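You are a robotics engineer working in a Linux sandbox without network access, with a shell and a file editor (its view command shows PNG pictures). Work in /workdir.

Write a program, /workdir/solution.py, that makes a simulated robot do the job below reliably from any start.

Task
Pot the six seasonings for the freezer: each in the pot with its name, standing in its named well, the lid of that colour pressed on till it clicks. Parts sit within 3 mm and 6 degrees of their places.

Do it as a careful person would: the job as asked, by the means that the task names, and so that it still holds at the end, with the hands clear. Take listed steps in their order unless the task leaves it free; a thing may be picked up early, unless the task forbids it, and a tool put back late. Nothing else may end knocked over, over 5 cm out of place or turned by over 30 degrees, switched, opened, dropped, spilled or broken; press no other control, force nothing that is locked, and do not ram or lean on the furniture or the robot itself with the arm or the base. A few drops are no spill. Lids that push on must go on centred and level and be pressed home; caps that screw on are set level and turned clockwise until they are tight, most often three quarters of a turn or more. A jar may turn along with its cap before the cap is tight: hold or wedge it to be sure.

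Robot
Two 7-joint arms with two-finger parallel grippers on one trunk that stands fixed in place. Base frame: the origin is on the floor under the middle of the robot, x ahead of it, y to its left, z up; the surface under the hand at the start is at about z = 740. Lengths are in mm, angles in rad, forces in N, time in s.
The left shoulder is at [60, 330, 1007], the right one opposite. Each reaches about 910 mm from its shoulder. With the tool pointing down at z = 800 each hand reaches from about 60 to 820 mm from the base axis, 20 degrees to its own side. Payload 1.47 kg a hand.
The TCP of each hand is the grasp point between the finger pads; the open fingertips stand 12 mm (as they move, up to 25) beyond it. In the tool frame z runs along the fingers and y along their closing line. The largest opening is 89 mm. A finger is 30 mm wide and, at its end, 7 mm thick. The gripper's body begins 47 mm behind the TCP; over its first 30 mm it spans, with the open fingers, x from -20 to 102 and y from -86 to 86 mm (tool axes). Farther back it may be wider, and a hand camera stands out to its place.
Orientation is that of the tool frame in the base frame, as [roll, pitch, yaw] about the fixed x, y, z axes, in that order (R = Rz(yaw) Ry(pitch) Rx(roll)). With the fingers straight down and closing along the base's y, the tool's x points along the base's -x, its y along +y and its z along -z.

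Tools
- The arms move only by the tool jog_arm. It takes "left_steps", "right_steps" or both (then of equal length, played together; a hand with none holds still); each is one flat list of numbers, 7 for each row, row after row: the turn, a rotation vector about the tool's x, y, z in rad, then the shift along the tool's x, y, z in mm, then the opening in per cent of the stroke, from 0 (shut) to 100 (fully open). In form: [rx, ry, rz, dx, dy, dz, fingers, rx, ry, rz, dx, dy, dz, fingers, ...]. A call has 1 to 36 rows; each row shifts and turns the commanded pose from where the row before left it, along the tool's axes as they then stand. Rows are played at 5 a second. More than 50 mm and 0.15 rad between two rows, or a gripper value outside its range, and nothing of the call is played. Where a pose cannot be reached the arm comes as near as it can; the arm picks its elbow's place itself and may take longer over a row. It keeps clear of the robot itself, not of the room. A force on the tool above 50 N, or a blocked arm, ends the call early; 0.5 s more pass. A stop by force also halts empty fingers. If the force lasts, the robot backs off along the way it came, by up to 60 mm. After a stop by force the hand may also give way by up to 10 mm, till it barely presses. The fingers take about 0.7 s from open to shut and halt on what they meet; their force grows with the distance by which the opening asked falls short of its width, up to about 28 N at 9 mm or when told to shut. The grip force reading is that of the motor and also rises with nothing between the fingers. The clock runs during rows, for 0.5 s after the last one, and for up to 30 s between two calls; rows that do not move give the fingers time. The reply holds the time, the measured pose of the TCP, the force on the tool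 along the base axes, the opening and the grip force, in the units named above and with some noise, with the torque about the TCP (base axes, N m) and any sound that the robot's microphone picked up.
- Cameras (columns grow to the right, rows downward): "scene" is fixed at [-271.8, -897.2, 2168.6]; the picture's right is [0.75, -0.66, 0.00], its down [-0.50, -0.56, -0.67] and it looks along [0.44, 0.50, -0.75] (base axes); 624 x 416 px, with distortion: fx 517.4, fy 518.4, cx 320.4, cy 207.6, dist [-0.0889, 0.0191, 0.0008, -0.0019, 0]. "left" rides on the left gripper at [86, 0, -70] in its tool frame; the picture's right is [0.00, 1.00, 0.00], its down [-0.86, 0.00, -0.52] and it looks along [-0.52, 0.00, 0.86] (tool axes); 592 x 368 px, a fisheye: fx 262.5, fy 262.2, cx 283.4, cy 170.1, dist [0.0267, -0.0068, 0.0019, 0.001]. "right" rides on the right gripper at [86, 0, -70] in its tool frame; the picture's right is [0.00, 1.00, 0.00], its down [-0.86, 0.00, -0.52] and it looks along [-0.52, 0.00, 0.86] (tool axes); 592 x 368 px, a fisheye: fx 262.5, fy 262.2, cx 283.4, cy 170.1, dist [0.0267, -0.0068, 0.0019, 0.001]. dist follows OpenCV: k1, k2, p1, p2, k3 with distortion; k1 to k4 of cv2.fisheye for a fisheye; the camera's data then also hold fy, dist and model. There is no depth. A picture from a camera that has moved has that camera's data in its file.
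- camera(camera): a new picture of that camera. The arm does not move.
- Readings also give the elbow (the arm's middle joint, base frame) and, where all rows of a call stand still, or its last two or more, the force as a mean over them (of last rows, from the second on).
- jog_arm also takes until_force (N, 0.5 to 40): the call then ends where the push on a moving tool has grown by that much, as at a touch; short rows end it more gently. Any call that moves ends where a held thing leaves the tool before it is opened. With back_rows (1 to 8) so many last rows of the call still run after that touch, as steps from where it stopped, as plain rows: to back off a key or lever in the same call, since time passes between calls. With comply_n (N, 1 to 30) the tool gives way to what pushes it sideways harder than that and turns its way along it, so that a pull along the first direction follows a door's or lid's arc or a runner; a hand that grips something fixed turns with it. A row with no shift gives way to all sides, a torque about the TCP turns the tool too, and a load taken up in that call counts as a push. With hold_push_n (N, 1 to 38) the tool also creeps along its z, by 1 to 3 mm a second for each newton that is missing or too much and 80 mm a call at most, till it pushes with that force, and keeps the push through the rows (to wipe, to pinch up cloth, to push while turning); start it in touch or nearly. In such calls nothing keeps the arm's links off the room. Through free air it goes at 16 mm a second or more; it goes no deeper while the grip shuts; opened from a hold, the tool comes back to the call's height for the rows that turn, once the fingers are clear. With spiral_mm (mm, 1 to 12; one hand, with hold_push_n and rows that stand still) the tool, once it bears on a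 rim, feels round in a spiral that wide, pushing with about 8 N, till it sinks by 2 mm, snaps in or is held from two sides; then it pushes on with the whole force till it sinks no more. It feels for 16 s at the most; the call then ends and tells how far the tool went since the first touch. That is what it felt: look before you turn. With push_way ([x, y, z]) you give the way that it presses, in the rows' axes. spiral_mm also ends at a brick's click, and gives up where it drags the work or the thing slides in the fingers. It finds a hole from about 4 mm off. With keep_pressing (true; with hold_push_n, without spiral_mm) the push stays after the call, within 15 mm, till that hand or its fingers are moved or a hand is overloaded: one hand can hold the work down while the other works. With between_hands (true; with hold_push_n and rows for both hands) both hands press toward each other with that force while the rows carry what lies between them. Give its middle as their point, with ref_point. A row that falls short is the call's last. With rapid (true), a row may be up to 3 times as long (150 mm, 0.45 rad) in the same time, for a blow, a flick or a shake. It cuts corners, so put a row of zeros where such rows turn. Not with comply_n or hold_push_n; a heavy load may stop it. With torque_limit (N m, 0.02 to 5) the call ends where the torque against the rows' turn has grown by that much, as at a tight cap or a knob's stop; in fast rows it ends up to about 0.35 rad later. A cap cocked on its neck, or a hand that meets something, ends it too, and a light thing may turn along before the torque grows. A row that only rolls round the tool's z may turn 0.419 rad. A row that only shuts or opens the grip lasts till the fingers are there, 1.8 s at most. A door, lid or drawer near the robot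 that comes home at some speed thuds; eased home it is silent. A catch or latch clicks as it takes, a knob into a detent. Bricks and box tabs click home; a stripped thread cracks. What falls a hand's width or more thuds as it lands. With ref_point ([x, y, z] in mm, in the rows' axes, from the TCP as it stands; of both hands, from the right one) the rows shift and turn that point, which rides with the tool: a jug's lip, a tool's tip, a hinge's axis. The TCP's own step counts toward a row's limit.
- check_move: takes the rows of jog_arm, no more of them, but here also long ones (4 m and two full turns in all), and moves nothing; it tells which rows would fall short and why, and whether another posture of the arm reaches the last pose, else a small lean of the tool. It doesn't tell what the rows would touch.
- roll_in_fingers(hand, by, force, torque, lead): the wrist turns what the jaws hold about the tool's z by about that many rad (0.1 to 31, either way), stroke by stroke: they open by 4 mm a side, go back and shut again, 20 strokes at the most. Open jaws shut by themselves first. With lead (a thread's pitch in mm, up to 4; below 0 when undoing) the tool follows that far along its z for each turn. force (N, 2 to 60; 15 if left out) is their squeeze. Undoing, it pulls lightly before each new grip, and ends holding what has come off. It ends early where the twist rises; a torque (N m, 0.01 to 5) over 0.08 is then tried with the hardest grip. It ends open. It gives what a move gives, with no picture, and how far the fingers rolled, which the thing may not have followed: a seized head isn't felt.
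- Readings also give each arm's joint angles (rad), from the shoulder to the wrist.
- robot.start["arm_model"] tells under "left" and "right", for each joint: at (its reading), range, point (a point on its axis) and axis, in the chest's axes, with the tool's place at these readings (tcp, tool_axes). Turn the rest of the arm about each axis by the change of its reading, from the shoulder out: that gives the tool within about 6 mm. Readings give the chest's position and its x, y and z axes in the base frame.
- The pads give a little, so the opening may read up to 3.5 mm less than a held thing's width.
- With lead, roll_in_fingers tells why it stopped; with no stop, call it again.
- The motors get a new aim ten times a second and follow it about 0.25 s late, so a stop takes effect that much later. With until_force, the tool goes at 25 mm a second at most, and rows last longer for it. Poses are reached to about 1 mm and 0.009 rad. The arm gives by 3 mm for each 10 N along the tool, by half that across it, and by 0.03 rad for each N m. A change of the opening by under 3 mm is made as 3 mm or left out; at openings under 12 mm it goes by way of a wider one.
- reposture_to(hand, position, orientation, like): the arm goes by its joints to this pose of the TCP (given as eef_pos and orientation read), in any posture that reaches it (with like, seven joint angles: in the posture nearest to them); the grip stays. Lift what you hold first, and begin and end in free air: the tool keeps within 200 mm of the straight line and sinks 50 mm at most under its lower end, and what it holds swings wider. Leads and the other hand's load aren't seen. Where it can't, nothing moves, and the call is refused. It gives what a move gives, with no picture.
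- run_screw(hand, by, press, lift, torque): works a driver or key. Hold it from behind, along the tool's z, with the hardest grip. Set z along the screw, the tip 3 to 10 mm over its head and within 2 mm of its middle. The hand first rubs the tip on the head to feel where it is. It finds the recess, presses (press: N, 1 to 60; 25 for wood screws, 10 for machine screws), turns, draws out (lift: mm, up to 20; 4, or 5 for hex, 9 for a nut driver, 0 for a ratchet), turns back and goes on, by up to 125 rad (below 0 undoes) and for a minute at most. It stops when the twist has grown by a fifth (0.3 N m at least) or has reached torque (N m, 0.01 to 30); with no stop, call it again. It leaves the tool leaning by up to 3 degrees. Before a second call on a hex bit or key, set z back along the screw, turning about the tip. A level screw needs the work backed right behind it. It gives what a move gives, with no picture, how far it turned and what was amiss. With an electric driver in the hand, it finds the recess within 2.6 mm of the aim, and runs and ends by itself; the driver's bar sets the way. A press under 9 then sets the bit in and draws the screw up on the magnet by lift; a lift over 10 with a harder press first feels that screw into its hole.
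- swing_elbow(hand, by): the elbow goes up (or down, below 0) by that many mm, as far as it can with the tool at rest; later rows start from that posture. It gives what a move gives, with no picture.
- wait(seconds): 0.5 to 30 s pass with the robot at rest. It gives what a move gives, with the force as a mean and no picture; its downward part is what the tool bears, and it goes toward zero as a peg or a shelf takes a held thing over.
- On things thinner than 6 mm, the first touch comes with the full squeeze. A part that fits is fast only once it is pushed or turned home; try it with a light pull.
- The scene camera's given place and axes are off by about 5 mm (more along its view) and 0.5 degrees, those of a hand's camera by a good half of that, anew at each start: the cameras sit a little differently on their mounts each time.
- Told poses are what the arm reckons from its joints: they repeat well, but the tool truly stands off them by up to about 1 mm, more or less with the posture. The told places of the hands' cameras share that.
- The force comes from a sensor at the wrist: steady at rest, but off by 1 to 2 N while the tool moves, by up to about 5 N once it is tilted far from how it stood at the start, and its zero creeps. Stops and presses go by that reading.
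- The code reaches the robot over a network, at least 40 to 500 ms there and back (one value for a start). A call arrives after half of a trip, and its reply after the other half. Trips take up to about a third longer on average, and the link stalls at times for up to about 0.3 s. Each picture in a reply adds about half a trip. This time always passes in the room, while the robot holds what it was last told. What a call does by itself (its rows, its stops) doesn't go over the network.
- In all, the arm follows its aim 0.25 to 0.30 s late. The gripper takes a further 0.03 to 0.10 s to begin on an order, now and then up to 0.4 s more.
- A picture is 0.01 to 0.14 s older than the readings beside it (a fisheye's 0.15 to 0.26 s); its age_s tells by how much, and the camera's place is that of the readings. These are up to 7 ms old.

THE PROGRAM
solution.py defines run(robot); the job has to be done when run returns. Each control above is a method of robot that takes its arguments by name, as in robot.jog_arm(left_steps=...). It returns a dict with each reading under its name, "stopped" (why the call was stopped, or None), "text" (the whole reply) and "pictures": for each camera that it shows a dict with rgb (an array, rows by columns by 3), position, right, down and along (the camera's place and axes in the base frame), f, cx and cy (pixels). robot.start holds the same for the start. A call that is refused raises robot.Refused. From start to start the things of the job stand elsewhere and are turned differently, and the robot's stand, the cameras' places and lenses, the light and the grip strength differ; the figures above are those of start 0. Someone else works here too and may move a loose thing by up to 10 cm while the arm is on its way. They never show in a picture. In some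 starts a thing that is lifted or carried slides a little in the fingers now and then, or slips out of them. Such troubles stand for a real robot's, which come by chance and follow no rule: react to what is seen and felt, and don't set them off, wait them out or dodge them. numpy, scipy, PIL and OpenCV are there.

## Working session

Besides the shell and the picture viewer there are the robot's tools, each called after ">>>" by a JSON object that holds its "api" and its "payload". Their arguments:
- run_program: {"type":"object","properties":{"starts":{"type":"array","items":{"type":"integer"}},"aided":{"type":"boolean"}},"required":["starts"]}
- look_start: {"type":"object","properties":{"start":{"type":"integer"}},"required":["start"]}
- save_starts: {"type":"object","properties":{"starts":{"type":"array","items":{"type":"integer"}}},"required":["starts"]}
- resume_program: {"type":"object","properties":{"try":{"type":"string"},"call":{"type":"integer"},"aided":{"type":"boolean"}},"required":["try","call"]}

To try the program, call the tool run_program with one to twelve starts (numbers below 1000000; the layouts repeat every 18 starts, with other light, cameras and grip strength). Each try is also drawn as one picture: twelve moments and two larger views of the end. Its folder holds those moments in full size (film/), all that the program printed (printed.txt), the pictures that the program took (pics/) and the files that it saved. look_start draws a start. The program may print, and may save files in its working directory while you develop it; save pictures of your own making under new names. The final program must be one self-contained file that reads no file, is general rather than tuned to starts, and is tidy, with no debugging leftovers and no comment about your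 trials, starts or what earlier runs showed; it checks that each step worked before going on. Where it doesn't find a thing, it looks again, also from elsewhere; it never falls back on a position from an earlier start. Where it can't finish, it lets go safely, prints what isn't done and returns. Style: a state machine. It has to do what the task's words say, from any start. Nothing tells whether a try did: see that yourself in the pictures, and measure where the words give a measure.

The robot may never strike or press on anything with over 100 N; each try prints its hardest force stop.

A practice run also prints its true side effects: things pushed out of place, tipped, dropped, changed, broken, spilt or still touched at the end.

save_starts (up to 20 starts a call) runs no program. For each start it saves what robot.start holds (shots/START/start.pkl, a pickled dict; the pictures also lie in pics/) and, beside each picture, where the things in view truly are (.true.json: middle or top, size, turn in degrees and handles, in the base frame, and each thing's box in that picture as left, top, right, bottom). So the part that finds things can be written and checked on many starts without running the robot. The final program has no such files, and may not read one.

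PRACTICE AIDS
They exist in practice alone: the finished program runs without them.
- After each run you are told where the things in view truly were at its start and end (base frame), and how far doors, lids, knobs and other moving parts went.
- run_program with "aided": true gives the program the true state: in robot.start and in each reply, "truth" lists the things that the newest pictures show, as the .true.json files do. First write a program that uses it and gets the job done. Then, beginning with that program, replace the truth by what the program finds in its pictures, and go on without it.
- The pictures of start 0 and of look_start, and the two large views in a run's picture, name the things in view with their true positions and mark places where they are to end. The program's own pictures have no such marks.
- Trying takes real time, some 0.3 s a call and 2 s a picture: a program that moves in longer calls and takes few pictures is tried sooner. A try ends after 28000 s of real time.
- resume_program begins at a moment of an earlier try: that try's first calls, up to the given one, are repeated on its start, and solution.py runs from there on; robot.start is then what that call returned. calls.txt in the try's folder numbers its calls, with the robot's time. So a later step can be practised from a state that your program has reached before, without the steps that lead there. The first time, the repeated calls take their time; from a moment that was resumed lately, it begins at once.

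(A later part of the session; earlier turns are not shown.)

```bash
cd /workdir && cat dev/v5.py
```

```text
# ---------------------------------------------------------------- the job

WIDE_VIEWS = [(-60, 120, 980, 0), (0, 0, 980, 1.5), (-60, -120, 980, 0)]
RACK_VIEWS = [(-20, 0, 900, 0), (0, 20, 880, 1.57), (20, 0, 900, 3.0)]
BOARD_VIEWS = [(-25, 170, 920, 1.57), (95, 380, 920, 1.57), (-135, 420, 920, 0.3),
               (-135, 230, 920, 0), (95, 330, 920, 0), (135, 90, 920, 0)]
LEVEL_PLAY = np.diag([1.0, 1.0, 0, 0, 0, 0])[:2]


class Job:
    """The state machine: each state does one step, checks it, and returns the next state."""

    def __init__(self, robot):
        self.robot = robot
        self.hands = [Hand(robot, 'left'), Hand(robot, 'right')]
        self.hand = self.hands[0]
        self.rack = self.scene = self.key = self.held = self.plan = self.last_seen = None
        self.rack_lost = False
        self.setbacks = Counter()

    def run(self):
        state = self.prepare
        while state:
            log(state.__name__, self.key and name_of(*self.key))  #DEV
            try:
                state = state()
            except (Hindered, self.robot.Refused) as trouble:
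                self.setbacks[self.key] += 1
                print(f'{name_of(*self.key) if self.key else "looking round"}: {trouble}')
                log('!!', trouble)  #DEV
                state = self.recover if sum(self.setbacks.values()) < 8 * MOST_SETBACKS else self.finish

    # ---- ways of getting about

    def use(self, hand):
        """Make a hand the working one, with the other out of its way."""
        if hand is not self.hand and not self.travel(self.hand.rest):
            raise Hindered('the other hand cannot get out of the way')
        self.hand = hand

    def route(self, goal):
        """Goals for the lowest way to a pose that passes clear over everything."""
        hand = self.hand
        if length(goal.pos - hand.aim.pos) < 25 and abs(hand.twist(goal) - hand.twist(hand.aim)) < 0.3:
            return [goal]
        for height in CARRY + np.arange(0, 121, 30):
            goals = [hand.aim.at_least(height), goal.at_least(height)]
            if not self.scene or self.scene.gaps(stacked(hand.trace(goals[1:], start=goals[0])), hand.width).min() > 12:
                break
        return goals[int(hand.aim.pos[2] >= height):] + [goal] * int(goal.pos[2] < height)

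    def travel(self, goal, *onward):
        """Take the working hand to a pose from which it can go on to others. Tells whether it could."""
        hand = self.hand
        if (hand.elbow_out and length(goal.pos - hand.aim.pos) > 60) or not hand.reaches([*self.route(goal), *onward]):
            hand.move(hand.aim.at_least(HIGH))
            hand.reposture(hand.aim)
            if not hand.reaches([*self.route(goal), *onward]):
                if not (hand.reposture(goal.at_least(HIGH)) and hand.reaches([goal, *onward])):
                    return False
        hand.move(*self.route(goal))
        return True

    def go_for(self, planner, *given):
        """Make a plan and bring its hand to a little way before its pose; plan again if it can't get there."""
        for _ in range(8):
            plan = self.plan = planner(self.scene, self.hands, *given)
            log('   plan', plan.hand.name, round(plan.cost, 1), plan.final, plan.pose.pos, plan.pose.way, round(plan.hand.twist(plan.pose), 2))  #DEV
            if not np.isfinite(plan.cost):
                break
            self.use(plan.hand)
            if not self.held:
                plan.hand.opening = width_of(self.scene.loose[self.key]) + 19
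            if self.travel(plan.pose.at_least(CARRY) if self.held else plan.pose.backed(STAND_OFF), plan.pose):
                return
            plan.hand.shunned.append(plan.pose)
        raise Hindered('out of reach')

    def pictures(self, centre, places, shift=0):
        """Pictures from places (ahead, outward, height, turn) round a centre; the shift varies them."""
        hand, pictures = self.hand, []
        for ahead, outward, height, yaw in places:
            pos = np.array([centre[0] + ahead, centre[1] + hand.side * outward, height]) + 25 * circle(3)[shift % 3] * (shift > 0)
            if self.travel(hand.viewpoint(pos, yaw + 0.5 * (shift % 3))):
                pictures.append(hand.picture())
        return pictures

    def views(self, centre, places, shift=0):
        return [View(picture, self.hand.mount, self.hand.width) for picture in self.pictures(centre, places, shift)]

    def views_round(self, centre):
        """Views of a place from three sides, by the hand that is nearest to it."""
        self.use(min(self.hands, key=lambda hand: length(hand.shoulder - centre) - 120 * (hand is self.hand)))
        self.hand.grip(STROKE)
        own = self.scene.board.to_own(centre)
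        centre = self.scene.board.to_base(np.array([min(own[0], BOARD_HALF[0] - 30), *own[1:]]))
        return self.views(centre, [(-45, 0, 930, 0.3), (10, -35, 920, 1.9), (30, 25, 930, 3.7)], self.setbacks[self.key])

    def view_down(self, centre, turn_by):
        """A view straight down on a place, with the tool turned by an angle from how it is."""
        hand, twist = self.hand, self.hand.twist(self.hand.aim)
        rot = hand.pose(centre, twist + turn_by * np.sign(np.pi - twist)).rot
        hand.opening = STROKE
        self.travel(Pose(np.array([*centre[:2], CARRY]) - 70 * rot[:, 0], rot))
        return hand.look()

    def follow_rack(self, views):
        """Fit the rack anew, and check that it is still about where it was."""
        rack, _, fit = fit_rack(self.scene.rack, views, self.scene.placed, MOUNT_SPREAD / 100)
        log('   rack', np.array([rack.x, rack.y, np.degrees(rack.yaw)]), round(fit, 2))  #DEV
        self.rack_lost = fit < 0.3 or length(well_places(rack) - well_places(self.scene.rack)).max() > 16
        if self.rack_lost:
            raise Hindered('the rack is not where it was')
        self.scene.rack = rack

    # ---- states: finding things

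    def prepare(self):
        """Clear both arms off the board and find the rack."""
        views = [View(self.robot.start['pictures'][hand.name], hand.mount, hand.width) for hand in self.hands]
        for self.hand in self.hands:
            if not (self.hand.reposture(self.hand.rest) or self.travel(self.hand.rest)):
                raise Hindered('an arm cannot get out of the way')
        if self.setbacks[None]:
            views = self.views([470, 0], WIDE_VIEWS, self.setbacks[None])
        self.rack = search_rack(views, (480, 0), 260, 320)
        if not self.rack:
            raise Hindered('the rack is not in sight')
        return self.survey

    def survey(self):
        """Calibrate each camera on the rack, then find the board, the card and all the parts."""
        views, centre = [], [self.rack.x, self.rack.y]
        for hand in self.hands:
            self.use(hand)
            pictures = self.pictures(centre, RACK_VIEWS + BOARD_VIEWS, self.setbacks[None])
            plain = (View(picture, np.zeros(6), hand.width) for picture in pictures)
            plain = [view for view in plain if view.shows(well_places(self.rack), 330).sum() >= 3]
            self.rack, hand.mount, fit = fit_rack(self.rack, plain, (), MOUNT_SPREAD)
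            log('   mount', hand.mount * [1, 1, 1, 1e3, 1e3, 1e3], fit, self.rack)  #DEV
            if fit < 0.5:
                raise Hindered('the rack does not fit the pictures')
            views += [View(picture, hand.mount, hand.width) for picture in pictures]
        board = find_board(views, self.rack)
        self.scene = Scene(right_way_round(self.rack, views), board, find_card(views, board))
        self.scene.identify(views, self.scene.spots(), PARTS)
        self.scene.uneven = [thing.centre for thing in self.scene.loose.values() if thing.kind == 'food']
        log('   scene', self.scene.rack, board, self.scene.card); [log('   ', show(thing)) for thing in self.scene.loose.values()]  #DEV
        return self.choose

    def search_for_rack(self):
        """Look from higher up for a rack that has been moved."""
        scene, centre = self.scene, [self.scene.rack.x, self.scene.rack.y]
        views = self.views(centre, WIDE_VIEWS, self.setbacks[self.key])
        rack = search_rack(views, centre, 210, 250)
        self.rack_lost = False
        if rack:
            rack.yaw += np.pi * round((scene.rack.yaw - rack.yaw) / np.pi)
            scene.rack = fit_rack(rack, views, scene.placed, MOUNT_SPREAD / 100)[0]
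        log('   rack again', rack, scene.rack)  #DEV
        return self.recover

    def search_near(self):
        """Look for the part round the place where it was last seen or held: on the board, the rack, or in its pot."""
        scene, key = self.scene, self.key
        scene.loose.pop(key, None)
        views = self.views_round(self.last_seen)
        by_rack = scene.ground(self.last_seen, 110) == PLATE
        if scene.ground(self.last_seen, 0) == PLATE:
            self.follow_rack(views)
        scene.identify(views, scene.spots(self.last_seen, 200), [key])
        if by_rack:
            scene.identify(views, scene.rack_spots(key[0]), [key], on_rack=True)
        log('   found', key in scene.loose and show(scene.loose[key]))  #DEV
        if key in scene.loose:
            return self.approach
        if by_rack and key[0] == 'food' and self.in_place(key, [self.view_down(scene.goal(*key).centre, 0)]):
            scene.placed.add(key)
            return self.choose
        return self.search_all

    def search_all(self):
        """Look over the whole board afresh for all the parts that are not yet in their places."""
        scene, views = self.scene, []
        for hand in sorted(self.hands, key=lambda hand: hand is not self.hand):
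            self.use(hand)
            hand.grip(STROKE)
            views += self.views([scene.rack.x, scene.rack.y], RACK_VIEWS[::2] + BOARD_VIEWS, self.setbacks[self.key] + 1)
        before, scene.loose = scene.loose, {}
        scene.identify(views, scene.spots(), [key for key in PARTS if key not in scene.placed])
        scene.identify(views, scene.rack_spots(self.key[0]), [self.key], on_rack=True)
        [log('   ', show(thing)) for thing in self.scene.loose.values()]  #DEV
        scene.loose.update({key: thing for key, thing in before.items() if key not in scene.loose
                            and not any(clashes(thing, other) for other in scene.things())})
        if self.key not in scene.loose:
            self.setbacks[self.key] += 1
            self.last_seen = None
            raise Hindered('not found')
        return self.choose

    # ---- states: picking up

    def choose(self):
        """Pots first, then seasonings, then lids; of those that are due, the easiest."""
        scene, self.last_seen = self.scene, None
        for number, kind in enumerate(KINDS):
            due = [(kind, index) for index in range(len(NAMES)) if (kind, index) not in scene.placed
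                   and all((earlier, index) in scene.placed for earlier in KINDS[:number])
                   and self.setbacks[kind, index] < MOST_SETBACKS]
            if due:
                self.key = min(due, key=lambda key: plan_grasp(scene, self.hands, scene.loose[key]).cost if key in scene.loose else -1)
                return self.approach if self.key in scene.loose else self.search_all
        self.key = None
        return self.inspect

    def approach(self):
        """Go up to the part and see from close by whether it is still there."""
        thing = self.scene.loose[self.key]
        self.last_seen = thing.centre
        self.go_for(plan_grasp, thing)
        view = self.hand.look()
        centre, axis, fit = thing.shape.fit([view], thing.centre, thing.axis)
        seen = recognise(thing, [view, view, *thing.views], play=None if thing.views else 2.5 * LEVEL_PLAY)
        log('   alone', show(replace(thing, centre=centre, axis=axis, quality=fit)), 'joint', show(seen))  #DEV
        if fit < 0.25 or length((centre - seen.centre)[:2]) > 6 or thing.views and seen.key != thing.key:
            self.scene.empty.append(thing.centre)
            raise Hindered('it is no longer where it was seen')
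        self.scene.loose[self.key] = replace(thing, centre=seen.centre, axis=seen.axis)
        return self.grasp

    def grasp(self):
        """Reach in, shut the fingers, and check by their width that they hold the part."""
        self.go_for(plan_grasp, self.scene.loose[self.key])
        hand, thing, pose = self.hand, self.scene.loose[self.key], self.plan.pose
        if hand.feel(pose):
            if length(hand.aim.pos - pose.pos) > 5:
                hand.shunned.append(pose)
                raise Hindered('the fingers met something')
            hand.move(hand.aim.backed(2.0))
        hand.grip(0)
        if not -(13 if thing.kind == 'food' else 5) < hand.width - width_of(thing) < (8 if thing.kind == 'food' else 4):
            self.scene.empty += [thing.centre] * (hand.width < 3)
            hand.grip(max(width_of(thing) + 19, hand.width + 10))
            raise Hindered('the fingers did not shut on it')
        held = self.scene.loose.pop(self.key).in_tool(hand.measured)
        self.held = replace(held, centre=held.centre * [1, 0, 1], axis=unit(held.axis * [1, 0, 1]))
        return self.carry

    # ---- states: putting down

    def check_hold(self):
        if self.hand.width < 0.45 * width_of(self.held):
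            raise Hindered('it slipped out of the fingers')

    def carry(self):
        """Lift the part and bring it over its place, or over a free spot of the board."""
        self.go_for(plan_set_down if self.setbacks[self.key] < MOST_SETBACKS else plan_resting, self.hand, self.held)
        self.check_hold()
        return self.lower if self.held.upturned else self.align

    def see_hold(self, view):
        """Note how the part now sits in the fingers. Tells whether it has slid or turned there."""
        held = self.held
        if held.kind == 'food':
            guess, y = held.in_base(view.tool), view.tool.rot[:, 1]
            play = [[*(0.4 * y), 0, 0, 0], [*(2.5 * unit(np.cross(y, guess.centre - view.pos))), 0, 0, 0]]
            seen = recognise(guess, [view], play=play, blurs=(5,) * 4 + (2.5,) * 5 + guess.shape.blurs, count=40).in_tool(view.tool)
            log('   held', held.centre, held.axis, '->', seen.centre, seen.axis, show(seen.in_base(view.tool)))  #DEV
            self.held = seen if seen.quality > 0.15 else held
            return False
        seen = in_fingers(held, view)
        slid = length(seen.centre - held.centre) > 3.5 or angle_between(seen.axis, held.axis) > 0.07
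        log('   held', held.centre, held.axis, '->', seen.centre, seen.axis, show(seen.in_base(view.tool)), 'SLID' * bool(slid))  #DEV
        self.held = seen if slid else replace(held, centre=np.where([0, 1, 0], seen.centre, held.centre))
        return slid

    def align(self):
        """See how the part now sits in the fingers and where its place is, and line the two up."""
        hand, scene, pose = self.hand, self.scene, self.plan.pose
        view = hand.look()
        slid, held = self.see_hold(view), self.held
        if not self.plan.final or slid and (held.kind == 'pot' or angle_between(held.axis, -UP) > DIRECT_PITCH['lid']):
            self.go_for(plan_resting, hand, held)
            return self.lower
        view = view.without([held.in_base(view.tool).hull(2)])
        self.follow_rack([view])
        target = scene.goal(*self.key).centre
        if held.kind == 'lid':
            pot = scene.goal('pot', held.index)
            target = target + POT.fit([view], pot.centre, UP, 0.5 * LEVEL_PLAY, count=40)[0] - pot.centre
            log('   pot off', target - scene.goal(*self.key).centre, show(replace(pot, centre=target - 27 * UP)))  #DEV
        rot = pose.rot if held.kind == 'food' else swing(pose.rot @ held.axis, UP) @ pose.rot
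        pos = target - rot @ held.centre
        self.plan.pose = Pose(np.array([*pos[:2], pose.pos[2]]) if held.kind == 'food' else pos, rot)
        hand.move(self.plan.pose.at_least(CARRY - 5))
        return self.lower

    @property
    def short_of_seat(self):
        log('   high', round(self.hand.aim.pos[2] - self.plan.pose.pos[2], 1))  #DEV
        return self.hand.aim.pos[2] - self.plan.pose.pos[2] > 4.5

    def lower(self):
        """Lower the part till it bears on something; a seasoning is held just over its pot's rim."""
        hand, pose, kind = self.hand, self.plan.pose, self.held.kind
        hand.clicked = False
        if kind == 'food' and self.plan.final:
            if hand.feel(pose, 5) and self.short_of_seat:
                raise Hindered('it came down on an edge')
        elif not (hand.feel(pose.shifted(-7 * UP), 16) or hand.feel(pose.shifted(-40 * UP), 1)):
            raise Hindered('it found nothing to stand on')
        self.check_hold()
        return {'pot': self.seat, 'food': self.release, 'lid': self.press}[kind] if self.plan.final else self.release

    def seat(self):
        """Ease in a pot that has caught on the edge of its well."""
        if self.short_of_seat:
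            self.hand.press(10, spiral_mm=4)
        if self.short_of_seat:
            raise Hindered('it came down on an edge')
        return self.release

    def press(self):
        """Press the lid down till it clicks; where it has caught on the rim, feel for the way in first."""
        hand = self.hand
        for attempt, force in enumerate((28, 33, 38)):
            if attempt or self.short_of_seat:
                hand.press(force, spiral_mm=2 + attempt)
            if not hand.clicked:
                hand.press(force, comply_n=3)
            if hand.clicked:
                return self.release
        raise Hindered('the lid did not click')

    def release(self):
        """Open the fingers and lift them clear."""
        hand, thing = self.hand, self.held.in_base(self.hand.measured)
        hand.grip(hand.width + 15)
        self.held, self.last_seen = None, thing.centre
        hand.move(hand.aim.at_least(CARRY))
        if self.plan.final:
            return self.verify
        self.setbacks[self.key] += 1
        if angle_between(thing.axis, UP) > 0.15:
            return self.recover
        self.scene.loose[self.key] = replace(thing, centre=np.array([*thing.centre[:2], BOARD + thing.shape.depth(UP)]), axis=UP, views=())
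        return self.approach if self.setbacks[self.key] < MOST_SETBACKS else self.choose

    def in_place(self, key, views):
        """Whether the pictures show a part in its place; for a seasoning they must look down into its pot."""
        goal = self.scene.goal(*key)
        starts = goal.centre + (6 * circle(4) if goal.kind == 'food' else np.zeros((1, 3)))
        fits = [goal.shape.fit(views, start, UP, LEVEL_PLAY if goal.kind == 'pot' else None) for start in starts]
        centre, axis, fit = max(fits, key=lambda fitted: fitted[2])
        log('   verify', show(replace(goal, centre=centre, axis=axis, quality=fit)), centre - goal.centre, goal.shape.misfit(views, centre, axis).round(0))  #DEV
        if goal.kind == 'food':
            pixels = np.concatenate([view.colours(grid(centre, 8, 8, 1)) for view in views])
            log('   share', np.mean(colour_misfit(pixels.T, goal.shape.palette) < 6).round(2))  #DEV
            coloured = (colour_misfit(pixels.T, goal.shape.palette) < 6).sum() > 0.2 * len(pixels)
            return coloured and fit > 0.37 and length((centre - goal.centre)[:2]) < 18
        return fit > (0.28 if goal.kind == 'pot' else 0.42) and length(centre - goal.centre) < 6 and angle_between(axis, UP) < 0.09

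    def verify(self):
        """See that the part is in its place; in doubt, look again from elsewhere."""
        key, place = self.key, self.scene.goal(*self.key).centre
        if key[0] == 'food':
            seen = any(self.in_place(key, [self.view_down(place, turn_by)]) for turn_by in (0, 1.2))
        else:
            seen = self.in_place(key, [self.hand.look()]) or self.in_place(key, self.views_round(place))
        if not seen:
            raise Hindered('it is not in its place')
        self.scene.placed.add(key)
        return self.choose

    # ---- states: mending and ending

    def recover(self):
        """Lift the hand clear, then go on from whatever is still known."""
        hand = self.hand
        if self.held and hand.width < 0.45 * width_of(self.held):
            missed_at, self.held = self.held.in_base(hand.measured).centre, None
            back = self.last_seen - missed_at
            self.last_seen = missed_at + back * 80 / max(length(back), 160)
        if hand.aim.pos[2] < CARRY - 10:
            hand.move(hand.aim.at_least(CARRY))
        if self.rack_lost:
            return self.search_for_rack
        if self.held:
            return self.carry if self.setbacks[self.key] < MOST_SETBACKS + 3 else self.finish
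        if not self.scene:
            return self.prepare if self.setbacks[None] < 4 else self.finish
        if self.last_seen is None or self.setbacks[self.key] >= MOST_SETBACKS:
            return self.choose
        return self.search_near if self.setbacks[self.key] % 4 else self.search_all

    def inspect(self):
        """A last look at the rack: a lid that is no longer in its place is put on again."""
        scene = self.scene
        views = self.views_round(np.array([scene.rack.x, scene.rack.y, PLATE]))
        self.follow_rack(views)
        for key in sorted(key for key in scene.placed if key[0] == 'lid'):
            place = scene.goal(*key).centre
            if not (self.in_place(key, views) or self.in_place(key, [self.view_down(place, 0)])):
                scene.placed.remove(key)
                self.key, self.last_seen = key, place
                raise Hindered('it is no longer in its place')
        return self.finish

    def finish(self):
        """Let go of anything held where it is supported, clear the hands, and report."""
        for hand in sorted(self.hands, key=lambda hand: hand is not self.hand):
            self.hand = hand
            try:
                if self.held:
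                    hand.feel(hand.aim.shifted(UP * (TABLE - hand.aim.pos[2])))
                    hand.grip(hand.width + 15)
                    self.held = None
                self.travel(hand.rest)
            except (Hindered, self.robot.Refused) as trouble:
                print(f'the {hand.name} hand could not go to rest: {trouble}')
        left = [name_of(*key) for key in PARTS if not self.scene or key not in self.scene.placed]
        print('Not in place: ' + ', '.join(left) if left else 'All six seasonings are potted, in their wells, with their lids on.')


def run(robot):
    Job(robot).run()
```

```bash
cd /workdir && cat dev/v1.py
```

```text
"""Pot six seasonings: pots into their wells, seasonings into the pots, lids pressed on.

Everything is found in the hand cameras' pictures, by fitting the parts' round outlines to
edges and naming them by colour. Lengths are in mm, angles in rad, in the base frame.
"""
import copy
import itertools
from collections import Counter
from dataclasses import dataclass, replace

import cv2
import numpy as np
from scipy.spatial.transform import Rotation

UP = np.array([0.0, 0.0, 1.0])
NAMES = ('chilli', 'garlic', 'ginger', 'lime', 'shallot', 'turmeric')
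KINDS = ('pot', 'food', 'lid')
PARTS = list(itertools.product(KINDS, range(len(NAMES))))

# The work place. Wells are listed in the order of NAMES, in the rack's own axes.
TABLE, BOARD, PLATE, RIM = 740.0, 752.0, 768.0, 818.0
SEATS = {'pot': 793.0, 'food': 786.0, 'lid': 820.0}
BOARD_HALF = np.array([165.0, 430.0])
RACK_MIDDLE, RACK_HALF = np.array([-4.6, 0.0]), np.array([98.0, 135.0])
WELL_GRID = np.array([(x, y, 0.0) for x in (47, -47) for y in (88, 0, -88)])
WELL_RINGS = [(30.0, 16.0), (30.0, 0.0), (27.0, 0.0)]
POTTED_RINGS = [(30.0, 16.0), (30.0, 0.0), (27.25, 44.5), (26.75, 31.5)]
LIDDED_RINGS = [(30.0, 16.0), (30.0, 0.0), (29.0, 52.0)]
CARD_HALF, CARD_HEIGHT, CARD_LEAN = 212.0, 300.0, 0.49

# Colours in the order of NAMES, as CIE lightness, chroma and hue in degrees.
WELL_COLOURS = [(36, 46, 34), (55, 6, 90), (58, 52, 85), (38, 34, 136), (31, 29, -46), (47, 51, 52)]
LABEL_COLOURS = [(41, 53, 40), (63, 9, 85), (58, 55, 84), (48, 44, 128), (35, 25, -22), (56, 57, 58)]
LID_COLOURS = [(48, 67, 34), (92, 3, 90), (83, 70, 95), (59, 54, 138), (45, 54, -47), (65, 64, 60)]
FOOD_COLOURS = [(40, 63, 36), (76, 12, 80), (48, 36, 66), (49, 52, 123), (27, 25, 24), (49, 62, 54)]
FOOD_RADII = [(17, 14), (17, 15), (15, 11), (17.5, 17), (16.5, 16.5), (14, 9.5)]

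# A hand camera's place and axes in the tool frame, and how far it may sit off them.
CAMERA_PLACE = np.array([86.0, 0.0, -70.0])
CAMERA_AXES = np.array([[0, -0.8559, -0.5171], [1, 0, 0], [0, -0.5171, 0.8559]])
MOUNT_SPREAD = np.array([2.5, 2.5, 5.0, 0.004, 0.004, 0.004])
CONTRASTS = np.array([[0.35, 0.35, 0.35], [1.4, 0, -1.4], [0.8, -1.6, 0.8]], np.float32)
EDGE_UNIT = 4096
SPOT_STEP = 6

# The gripper: its axes when it points down, its stroke, and its body and wrist as boxes.
DOWNWARD = np.diag([-1.0, 1.0, -1.0])
STROKE = 88.7
BODY_BOXES = np.array([((-20, -86, -77), (102, 86, -47)), ((-50, -65, -280), (125, 65, -77))], float)

# Handling: heights of the TCP, the gap for a close look, and the tool's pitch against a held thing.
CARRY, HIGH, STAND_OFF = 890.0, 930.0, 75.0
PITCHES = {'pot': (0, 12, 25, 38, 50, 62, 75, 87), 'food': (0, 12, 24, 36), 'lid': (0, 8, 16, 24, 33)}
UPTURNED_PITCHES = (75, 87, 99, 111, 123, 135, 147)
DIRECT_PITCH = {'pot': np.radians(42), 'food': np.pi, 'lid': np.radians(11)}
MOST_LEAN = np.radians(55)
MOST_SETBACKS = 9


# ---------------------------------------------------------------- geometry

def turn(vector):
    return Rotation.from_rotvec(vector).as_matrix()


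def unit(vector):
    return vector / np.linalg.norm(vector, axis=-1, keepdims=True)


def length(vector):
    return np.linalg.norm(vector, axis=-1)


def angle_between(first, second):
    return np.arctan2(length(np.cross(first, second)), (first * second).sum(axis=-1))


def swing(first, second):
    """The shortest turn that takes one unit vector onto another."""
    return turn(unit(np.cross(first, second + [6e-9, 5e-9, 7e-9])) * angle_between(first, second)[..., None])


def circle(count):
    angles = np.arange(count) * 2 * np.pi / count
    return np.stack([np.cos(angles), np.sin(angles), 0 * angles], axis=1)


def tilted(degrees, count):
    """Axes that lean from upright by an angle, all round."""
    return circle(count) * np.sin(np.radians(degrees)) + UP * np.cos(np.radians(degrees))


def across(axes):
    """Two unit vectors square to each axis."""
    first = unit(np.cross(axes, [0.6, 0.48, 0.64]) + 1e-9)
    return first, np.cross(axes, first)


def grid(centre, half_x, half_y, step):
    xs, ys = np.arange(-half_x, half_x + 1, step), np.arange(-half_y, half_y + 1, step)
    return centre + np.stack([*np.meshgrid(xs, ys, indexing='ij'), np.zeros((len(xs), len(ys)))], axis=-1)


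def ring_points(rings, centres, axes, count):
    """Points of rings (radius, height) round poses: poses x rings x count x 3."""
    frames = np.stack([*across(axes), axes], axis=1).astype(np.float32)
    local = np.concatenate([circle(count) * radius + UP * height for radius, height in rings]).astype(np.float32)
    return (local @ frames + centres[:, None].astype(np.float32)).reshape(len(centres), len(rings), count, 3)


@dataclass
class Flat:
    """The place and turn of something that stands level."""
    x: float
    y: float
    yaw: float

    def to_base(self, points):
        return points @ turn(UP * self.yaw).T + [self.x, self.y, 0]

    def to_own(self, points):
        return (points - [self.x, self.y, 0]) @ turn(UP * self.yaw)


@dataclass
class Pose:
    """The tool's place and axes, or arrays of them."""
    pos: np.ndarray
    rot: np.ndarray

    @property
    def way(self):
        return self.rot[..., 2]

    def shifted(self, by):
        return Pose(self.pos + by, self.rot)

    def backed(self, by):
        return self.shifted(-self.way * np.asarray(by)[..., None])

    def at_least(self, height):
        return self.shifted(UP * np.maximum(height - self.pos[..., 2:], 0))

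    def to_base(self, points):
        return points @ np.swapaxes(self.rot, -1, -2) + self.pos[..., None, :]

    def one(self, number):
        return Pose(self.pos[number], self.rot[number])


def stacked(poses):
    return Pose(np.array([pose.pos for pose in poses]), np.array([pose.rot for pose in poses]))


def finger_reach(width):
    """How far the fingertips stand beyond the TCP at an opening."""
    return float(np.interp(width, [18, 35, 56, 72, 89], [25, 24.3, 21.6, 17.8, 12]))


def finger_boxes(width):
    """The fingers and their links as boxes (low corner, high corner) in the tool frame."""
    tip, half = finger_reach(width), width / 2
    boxes = []
    for thick, back, front in ((7, 18, 0), (15, 50, 18), (42, 80, 46)):
        boxes.append(((-15, half, tip - back), (15, half + thick, tip - front)))
        boxes.append(((-15, -half - thick, tip - back), (15, -half, tip - front)))
    return np.array(boxes, float)


def corners(boxes):
    return np.array([list(itertools.product(*box.T)) for box in boxes])


def climb(score, start, spread, blurs, crowd=64):
    """Maximise score(trials, blur) by an evolution strategy, from blurred to sharp pictures."""
    random = np.random.default_rng(0)
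    mean, shape = np.array(start, float), np.diag(np.square(spread))
    weights = np.log(crowd // 5 + 0.5) - np.log(np.arange(1, crowd // 5 + 1))
    weights /= weights.sum()
    for blur in blurs:
        steps = random.standard_normal((crowd // 2, len(mean))) @ np.linalg.cholesky(shape).T
        steps = np.concatenate([steps, -steps])
        best = steps[np.argsort(-score(mean + steps, blur))[:len(weights)]]
        mean = mean + weights @ best
        shape = 0.5 * shape + 0.5 * (best.T * weights) @ best
    return mean, float(score(mean[None], blurs[-1])[0])


# ---------------------------------------------------------------- pictures

def sample(image, spots):
    """The image's values at pixels given as column + 1j * row."""
    flat = np.zeros(-(-(spots.size + 1) // 512) * 512, np.complex64)
    flat[:spots.size] = spots.ravel()
    values = cv2.remap(image, flat.view(np.float32).reshape(-1, 512, 2), None, cv2.INTER_LINEAR)
    return values.reshape(-1, *image.shape[2:])[:spots.size].reshape(spots.shape + image.shape[2:])


class View:
    """A hand camera's picture with its pose, its lens and its oriented edges (whole numbers, to save memory)."""

    def __init__(self, picture, mount, width):
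        self.lens = picture
        told = Rotation.from_matrix(np.array([picture[key] for key in ('right', 'down', 'along')]).T).as_matrix()
        self.tool = Pose(picture['position'] - told @ CAMERA_AXES.T @ CAMERA_PLACE, told @ CAMERA_AXES.T)
        self.pos, self.rot = picture['position'] + told @ mount[:3], told @ turn(mount[3:])
        self.rgb = np.ascontiguousarray(picture['rgb'], np.uint8)
        self.free = self.unhidden(width)
        smooth = cv2.GaussianBlur(self.rgb @ CONTRASTS.T, (0, 0), 0.6)
        slope = (cv2.Scharr(smooth, cv2.CV_32F, 1, 0) + 1j * cv2.Scharr(smooth, cv2.CV_32F, 0, 1)) / 32
        doubled = (slope ** 2).sum(axis=2)
        power = np.abs(doubled) + 1e-6
        strength = power ** 1.5 / (power + 25)
        doubled *= self.free * strength / power / (cv2.GaussianBlur(strength, (0, 0), 2.0) + 5)
        self.edge_maps = {0: (EDGE_UNIT * np.dstack([doubled.real, doubled.imag, self.free])).astype(np.int16)}
        self.busy = cv2.GaussianBlur(np.dstack([np.abs(doubled), self.free]).astype(np.float32), (0, 0), 14)[::4, ::4].copy()

    def unhidden(self, width):
        """1 where the picture shows the room, 0 on the gripper and outside the lens."""
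        rows, cols = np.indices(self.rgb.shape[:2])
        down, right = (rows - self.lens['cy']) / self.lens['fy'], (cols - self.lens['cx']) / self.lens['f']
        free = ((down < 0.56) & (np.hypot(down, right) < 1.08)).astype(np.uint8)
        for box in corners(finger_boxes(width) + [[-1], [1]]):
            self.blank(free, self.tool.to_base(box))
        return cv2.erode(free, np.ones((3, 3), np.uint8), borderValue=0)

    def blank(self, image, points):
        spots = self.project(points.reshape(-1, 3))
        cv2.fillConvexPoly(image, cv2.convexHull(np.stack([spots.real, spots.imag], 1).round().astype(np.int32)), (0, 0, 0))

    def without(self, bodies):
        """This view with the parts left out that some bodies (clouds of points) cover."""
        view, free = copy.copy(self), self.free.copy()
        for body in bodies:
            if (unit(body.reshape(-1, 3) - self.pos) @ self.rot[:, 2]).min() > 0.1:
                self.blank(free, body)
        view.free, view.edge_maps = free, {0: self.edge_maps[0] * free[..., None]}
        return view

    def project(self, points):
        """Pixels, as column + 1j * row, of points in the base frame."""
        x, y, z = self.rot.T.astype(np.float32) @ (points.reshape(-1, 3) - self.pos.astype(np.float32)).astype(np.float32).T
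        radius = np.sqrt(x * x + y * y) + 1e-6
        angle = np.arctan2(radius, z)
        square = angle * angle
        k1, k2, k3, k4 = (float(k) for k in self.lens['dist'][:4])
        scale = angle * (1 + square * (k1 + square * (k2 + square * (k3 + square * k4)))) / radius
        spots = np.empty(len(x), np.complex64)
        spots.real = self.lens['f'] * scale * x + (self.lens['cx'] - 0.5)
        spots.imag = self.lens['fy'] * scale * y + (self.lens['cy'] - 0.5)
        return spots.reshape(points.shape[:-1])

    def shows(self, points, within=430):
        """Which points are in the picture, near enough and not behind the gripper."""
        return (sample(self.free, self.project(points)) > 0.5) & (length(points - self.pos) < within)

    def lab(self, points):
        """The CIE colours at points."""
        pixels = sample(self.rgb, self.project(points)).reshape(1, -1, 3).astype(np.float32)
        return cv2.cvtColor(pixels / 255, cv2.COLOR_RGB2Lab).reshape(points.shape) if points.size else points

    def colours(self, points):
        return self.lab(points[self.shows(points)])

    def support(self, curves, blur):
        """Mean edge strength along closed curves, and the share of them that is in sight."""
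        if blur not in self.edge_maps:
            self.edge_maps[blur] = cv2.GaussianBlur(self.edge_maps[0], (0, 0), blur)
        spots = self.project(curves)
        way = np.square(np.roll(spots, 1, axis=-1) - np.roll(spots, -1, axis=-1))
        found = sample(self.edge_maps[blur], spots) / np.float32(EDGE_UNIT)
        along = -(found[..., 0] * way.real + found[..., 1] * way.imag) / (np.abs(way) + 1e-9)
        return along.mean(axis=(-1, -2)), found[..., 2].mean(axis=(-1, -2))


def purest(pixels):
    """The middle colour of the third of the pixels that haze, glare and print have paled least."""
    away = np.hypot(pixels[:, 1] - 5, pixels[:, 2] - 18)
    return np.median(pixels[away >= np.percentile(away, 65)], axis=0)


def colour_misfit(colour, palette):
    """Squared distance, in usual deviations, of a colour from each of a palette."""
    light, a, b = colour
    lights, chromas, hues = np.array(palette, float).T
    turned = (a + 1j * b) * np.exp(-1j * np.radians(hues))
    lit = chromas * (light + 16) / (lights + 16)
    paler = turned.real - np.clip(turned.real, np.minimum(chromas, lit), np.maximum(chromas, lit))
    return ((light - lights) / 15) ** 2 + (paler / (5 + 0.06 * chromas)) ** 2 + (turned.imag / (3.5 + 0.03 * chromas)) ** 2


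def top_view(views, spots):
    """The mean colour that the pictures show at level spots, and where any of them does."""
    total = seen = 0
    for view in views:
        weight = view.shows(spots, 480)[..., None]
        total, seen = total + view.lab(spots) * weight, seen + weight
    return (total / np.maximum(seen, 1)).astype(np.float32), seen[..., 0] > 0


def turned_image(image, yaw):
    middle = (np.array(image.shape[1::-1]) - 1) / 2
    return cv2.warpAffine(image, cv2.getRotationMatrix2D(tuple(middle), -np.degrees(yaw), 1), image.shape[1::-1])


# ---------------------------------------------------------------- rack, board and card

def well_places(rack):
    return rack.to_base(WELL_GRID + UP * PLATE)


def search_rack(views, centre, half_x, half_y):
    """The rack's pose that shows six rings of the right colours best, or None."""
    step = 3
    spots = grid(np.array([*centre, PLATE]), half_x, half_y, step)
    rings = WELL.score(spots.reshape(-1, 3), UP, views, 1.5, 16, 600).reshape(spots.shape[:2])
    rings = np.sqrt(np.maximum(rings, 0)).astype(np.float32)
    best, rack = 0.5, None
    for yaw in np.radians(np.arange(-90, 90, 1.5)):
        total = sum(cv2.warpAffine(rings, np.array([[1, 0, -y / step], [0, 1, -x / step]]), rings.shape[::-1])
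                    for x, y, _ in WELL_GRID @ turn(UP * yaw).T) / len(WELL_GRID)
        peak = np.unravel_index(total.argmax(), total.shape)
        if total[peak] > best:
            best, rack = total[peak], Flat(*spots[peak][:2], yaw)
    return rack


def right_way_round(rack, views):
    """The rack as found or turned by half a turn, whichever has each well's colour in its place."""
    misfits = np.array([WELL.misfit(views, place, UP) for place in well_places(rack)]).clip(max=25)
    if np.trace(misfits) <= np.trace(misfits[::-1]):
        return rack
    return Flat(rack.x, rack.y, rack.yaw + np.pi)


def fit_rack(rack, views, placed, mount_spread):
    """Fit the rack's pose, and the camera's error of place and turn, to the wells and what is in them."""
    stages = [LIDDED_RINGS if ('lid', index) in placed else POTTED_RINGS if ('pot', index) in placed else WELL_RINGS
              for index in range(len(NAMES))]
    rings = np.concatenate([ring_points(stage, (well + UP * PLATE)[None], UP[None], 20).reshape(-1, 3)
                            for stage, well in zip(stages, WELL_GRID)])

    def score(trials, blur):
        points = rings @ turn(trials[:, 2:3] * UP).transpose(0, 2, 1) + np.insert(trials[:, :2], 2, 0, axis=1)[:, None]
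        total = seen = 0
        for view in views:
            local = ((points - view.pos) @ view.rot - trials[:, None, 3:6]) @ turn(trials[:, 6:])
            strength, sight = view.support((local @ view.rot.T + view.pos).reshape(len(trials), -1, 20, 3), blur)
            total, seen = total + strength, seen + sight
        return total / (seen + 0.1) - 0.001 * np.square(trials[:, 3:] / mount_spread).sum(axis=1)

    start = [rack.x, rack.y, rack.yaw, *np.zeros(6)]
    best, fit = climb(score, start, [5, 5, 0.02, *mount_spread], [3] * 8 + [1.5] * 8 + [0] * 24, 100)
    return Flat(*best[:3]), best[3:], fit


def find_board(views, rack):
    """The board's pose, from the steps in lightness at its four edges."""
    centre, step = np.array([rack.x + 30, rack.y, BOARD]), 2
    colours, seen = top_view(views, grid(centre, 320, 600, step))
    sure = cv2.erode(seen.astype(np.uint8), np.ones((5, 5), np.uint8))
    slopes = [np.tanh(slope / 2) * sure for slope in np.gradient(colours[..., 0])]
    best = (-np.inf, None)
    for yaw in np.radians(np.arange(-15, 15.1, 0.25)):
        profiles = turned_image(slopes[0], yaw)[:, 110:-110].mean(axis=1), turned_image(slopes[1], yaw)[95:-95].mean(axis=0)
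        pairs = [profile[:-int(half)] - profile[int(half):] for profile, half in zip(profiles, 2 * BOARD_HALF / step)]
        offset = [(pair.argmax() - (len(pair) - 1) / 2) * step for pair in pairs]
        if sum(pair.max() for pair in pairs) > best[0]:
            best = sum(pair.max() for pair in pairs), Flat(*Flat(*centre[:2], yaw).to_base(np.array([*offset, 0]))[:2], yaw)
    return best[1]


def find_card(views, board):
    """The middle and turn of the lower edge of the pale card behind the board, or None."""
    step, best = 3, (0.12, None)
    for yaw in board.yaw + np.radians(np.arange(-14, 14.1, 2)):
        frame = Flat(*board.to_base(np.array([BOARD_HALF[0] + 90, 0, 0]))[:2], yaw)
        spots = frame.to_base(grid(UP * TABLE, 150, 720, step))
        colours, seen = top_view(views, spots)
        paleness = np.tanh((1.5 + 0.27 * colours[..., 0] - np.hypot(colours[..., 1], colours[..., 2])) / 3) * seen
        strips = cv2.blur(paleness.astype(np.float32), (int(2 * CARD_HALF / step), 5))
        edge = (strips[6:] - np.maximum(strips[:-6], -0.5) - 0.5) * (board.to_own(spots[3:-3])[..., 0] > BOARD_HALF[0])
        peak = np.unravel_index(edge.argmax(), edge.shape)
        if edge[peak] > best[0]:
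            best = edge[peak], Flat(*spots[3:-3][peak][:2], yaw)
    return best[1]
```

```bash
cd /workdir && cat dev/v2.py
```

```text
# ---------------------------------------------------------------- pots, lids and seasonings

class Shape:
    """Something round about an axis: the rings that show as edges, and the ways it may rest."""
    blurs = (1.2,) * 6 + (0,) * 14

    def __init__(self, rings, paint, palette, outline, leaning=(), fallen=()):
        self.rings, self.paint, self.palette, self.outline = rings, paint, palette, np.array(outline, float)
        self.usual = [(0, UP)] + [(TABLE - BOARD, axis) for axis in [UP, *leaning]]
        self.fallen = [(step, axis) for step in (0, TABLE - BOARD) for axis in fallen]

    def depth(self, axes):
        """How far the lowest point lies under the middle."""
        cos = np.asarray(axes)[..., 2, None]
        return (self.outline[:, 0] * np.sqrt(np.maximum(1 - cos ** 2, 0)) - self.outline[:, 1] * cos).max(axis=-1)

    def curves(self, centres, axes, view, count):
        return ring_points(self.rings, centres, axes, count)

    def painted(self, centre, axis, view):
        """Points of the coloured part that face the camera."""
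        rings, outward, upward = self.paint
        points = ring_points(rings, centre[None], axis[None], 30).reshape(-1, 3)
        normals = outward * unit(points - centre - np.outer((points - centre) @ axis, axis)) + upward * axis
        return points[(normals * unit(view.pos - points)).sum(axis=1) > 0.35]

    def misfit(self, views, centre, axis):
        """How far the colour at a pose lies from each of the shape's colours."""
        pixels = np.concatenate([view.colours(self.painted(centre, axis, view)) for view in views])
        return colour_misfit(purest(pixels), self.palette) if len(pixels) > 5 else np.full(len(self.palette), 99.0)

    def score(self, centres, axes, views, blur, count, within=None):
        """How well the pictures show the shape's outlines, for each of many poses."""
        axes = np.broadcast_to(axes, centres.shape)
        total, seen = np.zeros(len(centres)), np.zeros(len(centres))
        for view in views:
            shown = np.flatnonzero(view.shows(centres, within)) if within else np.arange(len(centres))
            for part in (shown[start:start + 1000] for start in range(0, len(shown), 1000)):
                strength, sight = view.support(self.curves(centres[part], axes[part], view, count), blur)
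                total[part] += strength
                seen[part] += sight
        return total / (seen + 0.3)

    def play(self, axis):
        """The shifts and tilts by which a first guess is usually off, one to a row."""
        return np.block([[np.diag([2.5, 2.5, 2.0]), np.zeros((3, 3))], [np.zeros((2, 3)), 0.09 * np.array(across(axis))]])

    def fit(self, views, centre, axis, play=None, blurs=None, count=24):
        """The pose near a guess that the pictures show best: middle, axis and score."""
        play = self.play(axis) if play is None else np.array(play)
        views = [view for view in views if view.shows(centre + 22 * circle(8)).any()]

        def poses(trials):
            moved = trials @ play
            return centre + moved[..., :3], unit(axis + moved[..., 3:])

        def score(trials, blur):
            centres, axes = poses(trials)
            sunk = np.maximum(TABLE - 1.5 - centres[:, 2] + self.depth(axes), 0)
            return self.score(centres, axes, views, blur, count) - 0.02 * sunk - 0.001 * np.square(trials).sum(axis=1)

        best, fit = climb(score, np.zeros(len(play)), np.ones(len(play)), blurs or self.blurs)
        return *poses(best), fit

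    def guesses(self, views, spots, step, stances):
        """Poses of the shape resting at the spots, with their scores, the likeliest first."""
        centres = np.concatenate([spots + UP * (rise + self.depth(axis)) for rise, axis in stances], dtype=np.float32)
        axes = np.repeat(np.array([axis for _, axis in stances], np.float32), len(spots), axis=0)
        best = np.argsort(-self.score(centres, axes, views, 2.5, 12, 430))[:max(400, len(spots) // 2)]
        centres = (centres[best, None] + grid(np.zeros(3), step / 3, step / 3, step / 3).reshape(-1, 3)).reshape(-1, 3)
        axes = np.repeat(axes[best], len(centres) // max(len(best), 1), axis=0)
        scores = self.score(centres, axes, views, self.blurs[0], 20, 430)
        order = np.argsort(-scores)
        return centres[order], axes[order], scores[order]


class Lump(Shape):
    """A seasoning, taken as a flattened ball; its outline depends on where it is seen from."""
    blurs = (2.5,) * 5 + (1.5,) * 8

    def __init__(self, radii, colour):
        self.radii = np.array([radii[0], radii[0], radii[1]], float)
        angles = np.radians(np.arange(-90, 91, 30))
        outline = np.stack([radii[0] * np.cos(angles), radii[1] * np.sin(angles)], axis=1)
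        super().__init__([(1, 0)], None, [colour], outline)

    def curves(self, centres, axes, view, count):
        ball = ring_points(self.rings, 0 * centres, unit((view.pos - centres) / self.radii), count)
        return ball * self.radii.astype(np.float32) + centres[:, None, None].astype(np.float32)

    def misfit(self, views, centre, axis):
        """Both the middle and the rim must have the colour, and the surroundings must not."""
        rims = [self.curves(centre[None], None, view, 16)[0, 0] - centre for view in views]
        zones = [np.concatenate([view.colours(centre + share * rim) for view, rim in zip(views, rims)])
                 for share in (0.4, 0.85, 1.5)]
        if min(map(len, zones)) < 6:
            return np.array([99.0])
        middle, rim = np.median(zones[0], axis=0), np.median(zones[1], axis=0)
        step = np.median(length(zones[2] - middle))
        return np.maximum(colour_misfit(middle, self.palette), colour_misfit(rim, self.palette)) + 20 * np.exp(-(step / 8) ** 2)

    def play(self, axis):
        return np.diag([2.5, 2.5, 1.5, 0, 0, 0])[:3]

    def fit(self, *guess, **how):
        centre, axis, fit = super().fit(*guess, **how)
        return centre, axis, min(fit * 1.3, 0.7)


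class Cup(Shape):
    """A pot: its rings, and the two sides of its wall as they are seen."""

    def curves(self, centres, axes, view, count):
        side = unit(np.cross(axes, view.pos - centres) + 1e-9)
        radii, heights = np.linspace(self.outline[0], self.outline[-1], count // 2).T
        radii, heights = np.concatenate([radii, -radii[::-1]]), np.concatenate([heights, heights[::-1]])
        walls = centres[:, None] + side[:, None] * radii[:, None] + axes[:, None] * heights[:, None]
        return np.concatenate([super().curves(centres, axes, view, count), walls[:, None].astype(np.float32)], axis=1)


class Cap(Shape):
    """A lid: its rim, and the top of its knob or the face of its plug, whichever is toward the camera."""

    def curves(self, centres, axes, view, count):
        rings = super().curves(centres, axes, view, count)
        from_below = ((view.pos - centres) * axes).sum(axis=1) < 0
        rings[from_below, 1] = rings[from_below, 2]
        return rings[:, :2]

    def painted(self, centre, axis, view):
        return super().painted(centre, axis * np.sign((view.pos - centre) @ axis), view)


WELL = Shape(WELL_RINGS, ([(27.3, 8)], -1, 0), WELL_COLOURS, [(30, 0), (30, 16)])
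POT = Cup([(27.4, 24.8), (27.25, 19.5), (26.75, 6.5), (25, -22)], ([(26.9, 10), (27, 13), (27.1, 16)], 1, 0), LABEL_COLOURS,
          [(25, -25), (26.3, 0), (27.6, 25)], [*tilted(15, 6), *tilted(29, 12)], [*tilted(87, 24), -UP])
LID = Cap([(29.2, -0.8), (8.2, 19.7), (22.4, -7.8)], ([(17, 1), (24, 1)], 0, 1), LID_COLOURS,
          [(23, -8), (29, -1), (10, 20)], [*tilted(17, 6), *tilted(33, 12)], [*tilted(55, 16), *tilted(137, 16), -UP])
FOODS = [Lump(radii, colour) for radii, colour in zip(FOOD_RADII, FOOD_COLOURS)]


def shape_of(kind, index):
    return {'pot': POT, 'lid': LID, 'food': FOODS[index]}[kind]


def name_of(kind, index):
    return NAMES[index] + ('' if kind == 'food' else ' ' + kind)


@dataclass
class Thing:
    """A pot, lid or seasoning at a pose, with how plainly it was seen there and in which views."""
    kind: str
    index: int
    centre: np.ndarray
    axis: np.ndarray
    quality: float = 1.0
    views: tuple = ()
    upturned: bool = False

    @property
    def key(self):
        return self.kind, self.index

    @property
    def shape(self):
        return shape_of(*self.key)

    def hull(self, margin=0.0):
        """Points on the thing's outside, or a margin beyond it."""
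        outline = self.shape.outline
        grown = outline + margin * np.stack([np.ones(len(outline)), np.sign(outline[:, 1])], axis=1)
        return ring_points(grown, self.centre[None], self.axis[None], 20).reshape(-1, 3).astype(float)

    def in_tool(self, pose):
        return replace(self, centre=(self.centre - pose.pos) @ pose.rot, axis=self.axis @ pose.rot)

    def in_base(self, pose):
        return replace(self, centre=pose.pos + pose.rot @ self.centre, axis=pose.rot @ self.axis)


def recognise(guess, views, **how):
    """The thing that fits near a guess; pots and lids take the name of their colour."""
    centre, axis, fit = guess.shape.fit(views, guess.centre, guess.axis, **how)
    misfits = guess.shape.misfit(views, centre, axis)
    index = guess.index if guess.kind == 'food' else int(misfits.argmin())
    return Thing(guess.kind, index, centre, axis, fit - 0.025 * misfits.min(), upturned=axis[2] < (0.25 if guess.kind == 'lid' else -0.3))


def right_way_up(thing, views):
    """A pot or lid as it was recognised, or the other way up where that fits clearly better."""
    if thing.kind == 'food' or not 0.2 < thing.quality < 0.7:
        return thing
    other = recognise(replace(thing, axis=-thing.axis), views)
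    return other if other.quality > thing.quality + 0.05 else thing


def in_fingers(held, view):
    """A held pot or lid as the picture shows it, in the tool frame, where it can only slide and pitch."""
    shape, tool = held.shape, view.tool

    def fitted(centre, axis):
        play = np.block([[np.diag([1.5, 0.4, 1.5]) @ tool.rot.T, np.zeros((3, 3))], [np.zeros(3), 0.05 * np.cross(tool.rot[:, 1], axis)]])
        centre, axis, fit = shape.fit([view], centre, axis, play, count=40)
        return replace(held, centre=centre, axis=axis, quality=fit).in_tool(tool)

    guess = held.in_base(tool)
    best = fitted(guess.centre, guess.axis)
    if best.quality > (0.55 if held.kind == 'lid' else 0.4):
        return best
    middle, reach = (4.5, 7.5) if held.kind == 'lid' else (-9, 24)
    shifts = grid(np.array([0, middle, 0]), 12, reach, 1.5).reshape(-1, 3)[:, [0, 2, 1]]
    pitched = turn(np.radians(np.arange(-24, 25, 4))[:, None] * [0, 1, 0]) @ held.axis
    centres = tool.to_base(np.repeat(held.centre + shifts, len(pitched), axis=0))
    axes = np.tile(pitched, (len(shifts), 1)) @ tool.rot.T
    scores = shape.score(centres, axes, [view], 2.5, 24)
    least = best.quality + 0.08
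    for _ in range(6):
        top = scores.argmax()
        other = fitted(centres[top], axes[top])
        if other.quality > max(least, best.quality):
            best = other
        scores[length(centres - centres[top]) < 5] = -1
    return best


def busy_spots(views, spots):
    """The spots over which the pictures show enough edges for something to lie there."""
    total = sum(sample(view.busy, view.project(spots + 20 * UP) / 4) * view.shows(spots + 20 * UP)[:, None] for view in views)
    return spots[total[:, 0] > 0.25 * (total[:, 1] + 0.2)]


def detect(kind, index, views, spots, tries, any_way):
    """Things of a kind that the pictures show at any of the spots."""
    shape, found = shape_of(kind, index), []
    centres, axes, scores = shape.guesses(views, spots, SPOT_STEP, shape.usual + shape.fallen * any_way)
    for _ in range(40 + tries):
        if len(found) == tries or not len(scores) or scores[0] < 0.2:
            break
        done = length(centres - centres[0]) < 12
        if shape.misfit(views, centres[0], axes[0]).min() < 12:
            found.append(right_way_up(recognise(Thing(kind, index, centres[0], axes[0]), views), views))
            done |= length(centres - found[-1].centre) < (30 if found[-1].quality > 0.5 else 9)
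        centres, axes, scores = centres[~done], axes[~done], scores[~done]
    return found


def clashes(thing, other):
    """Whether a thing would lie inside another, and not on top of the pots."""
    apart = 13 * sum(1 if kind == 'food' else 1.6 for kind in (thing.kind, other.kind))
    return thing.centre[2] < RIM and length(thing.centre - other.centre) < apart
```

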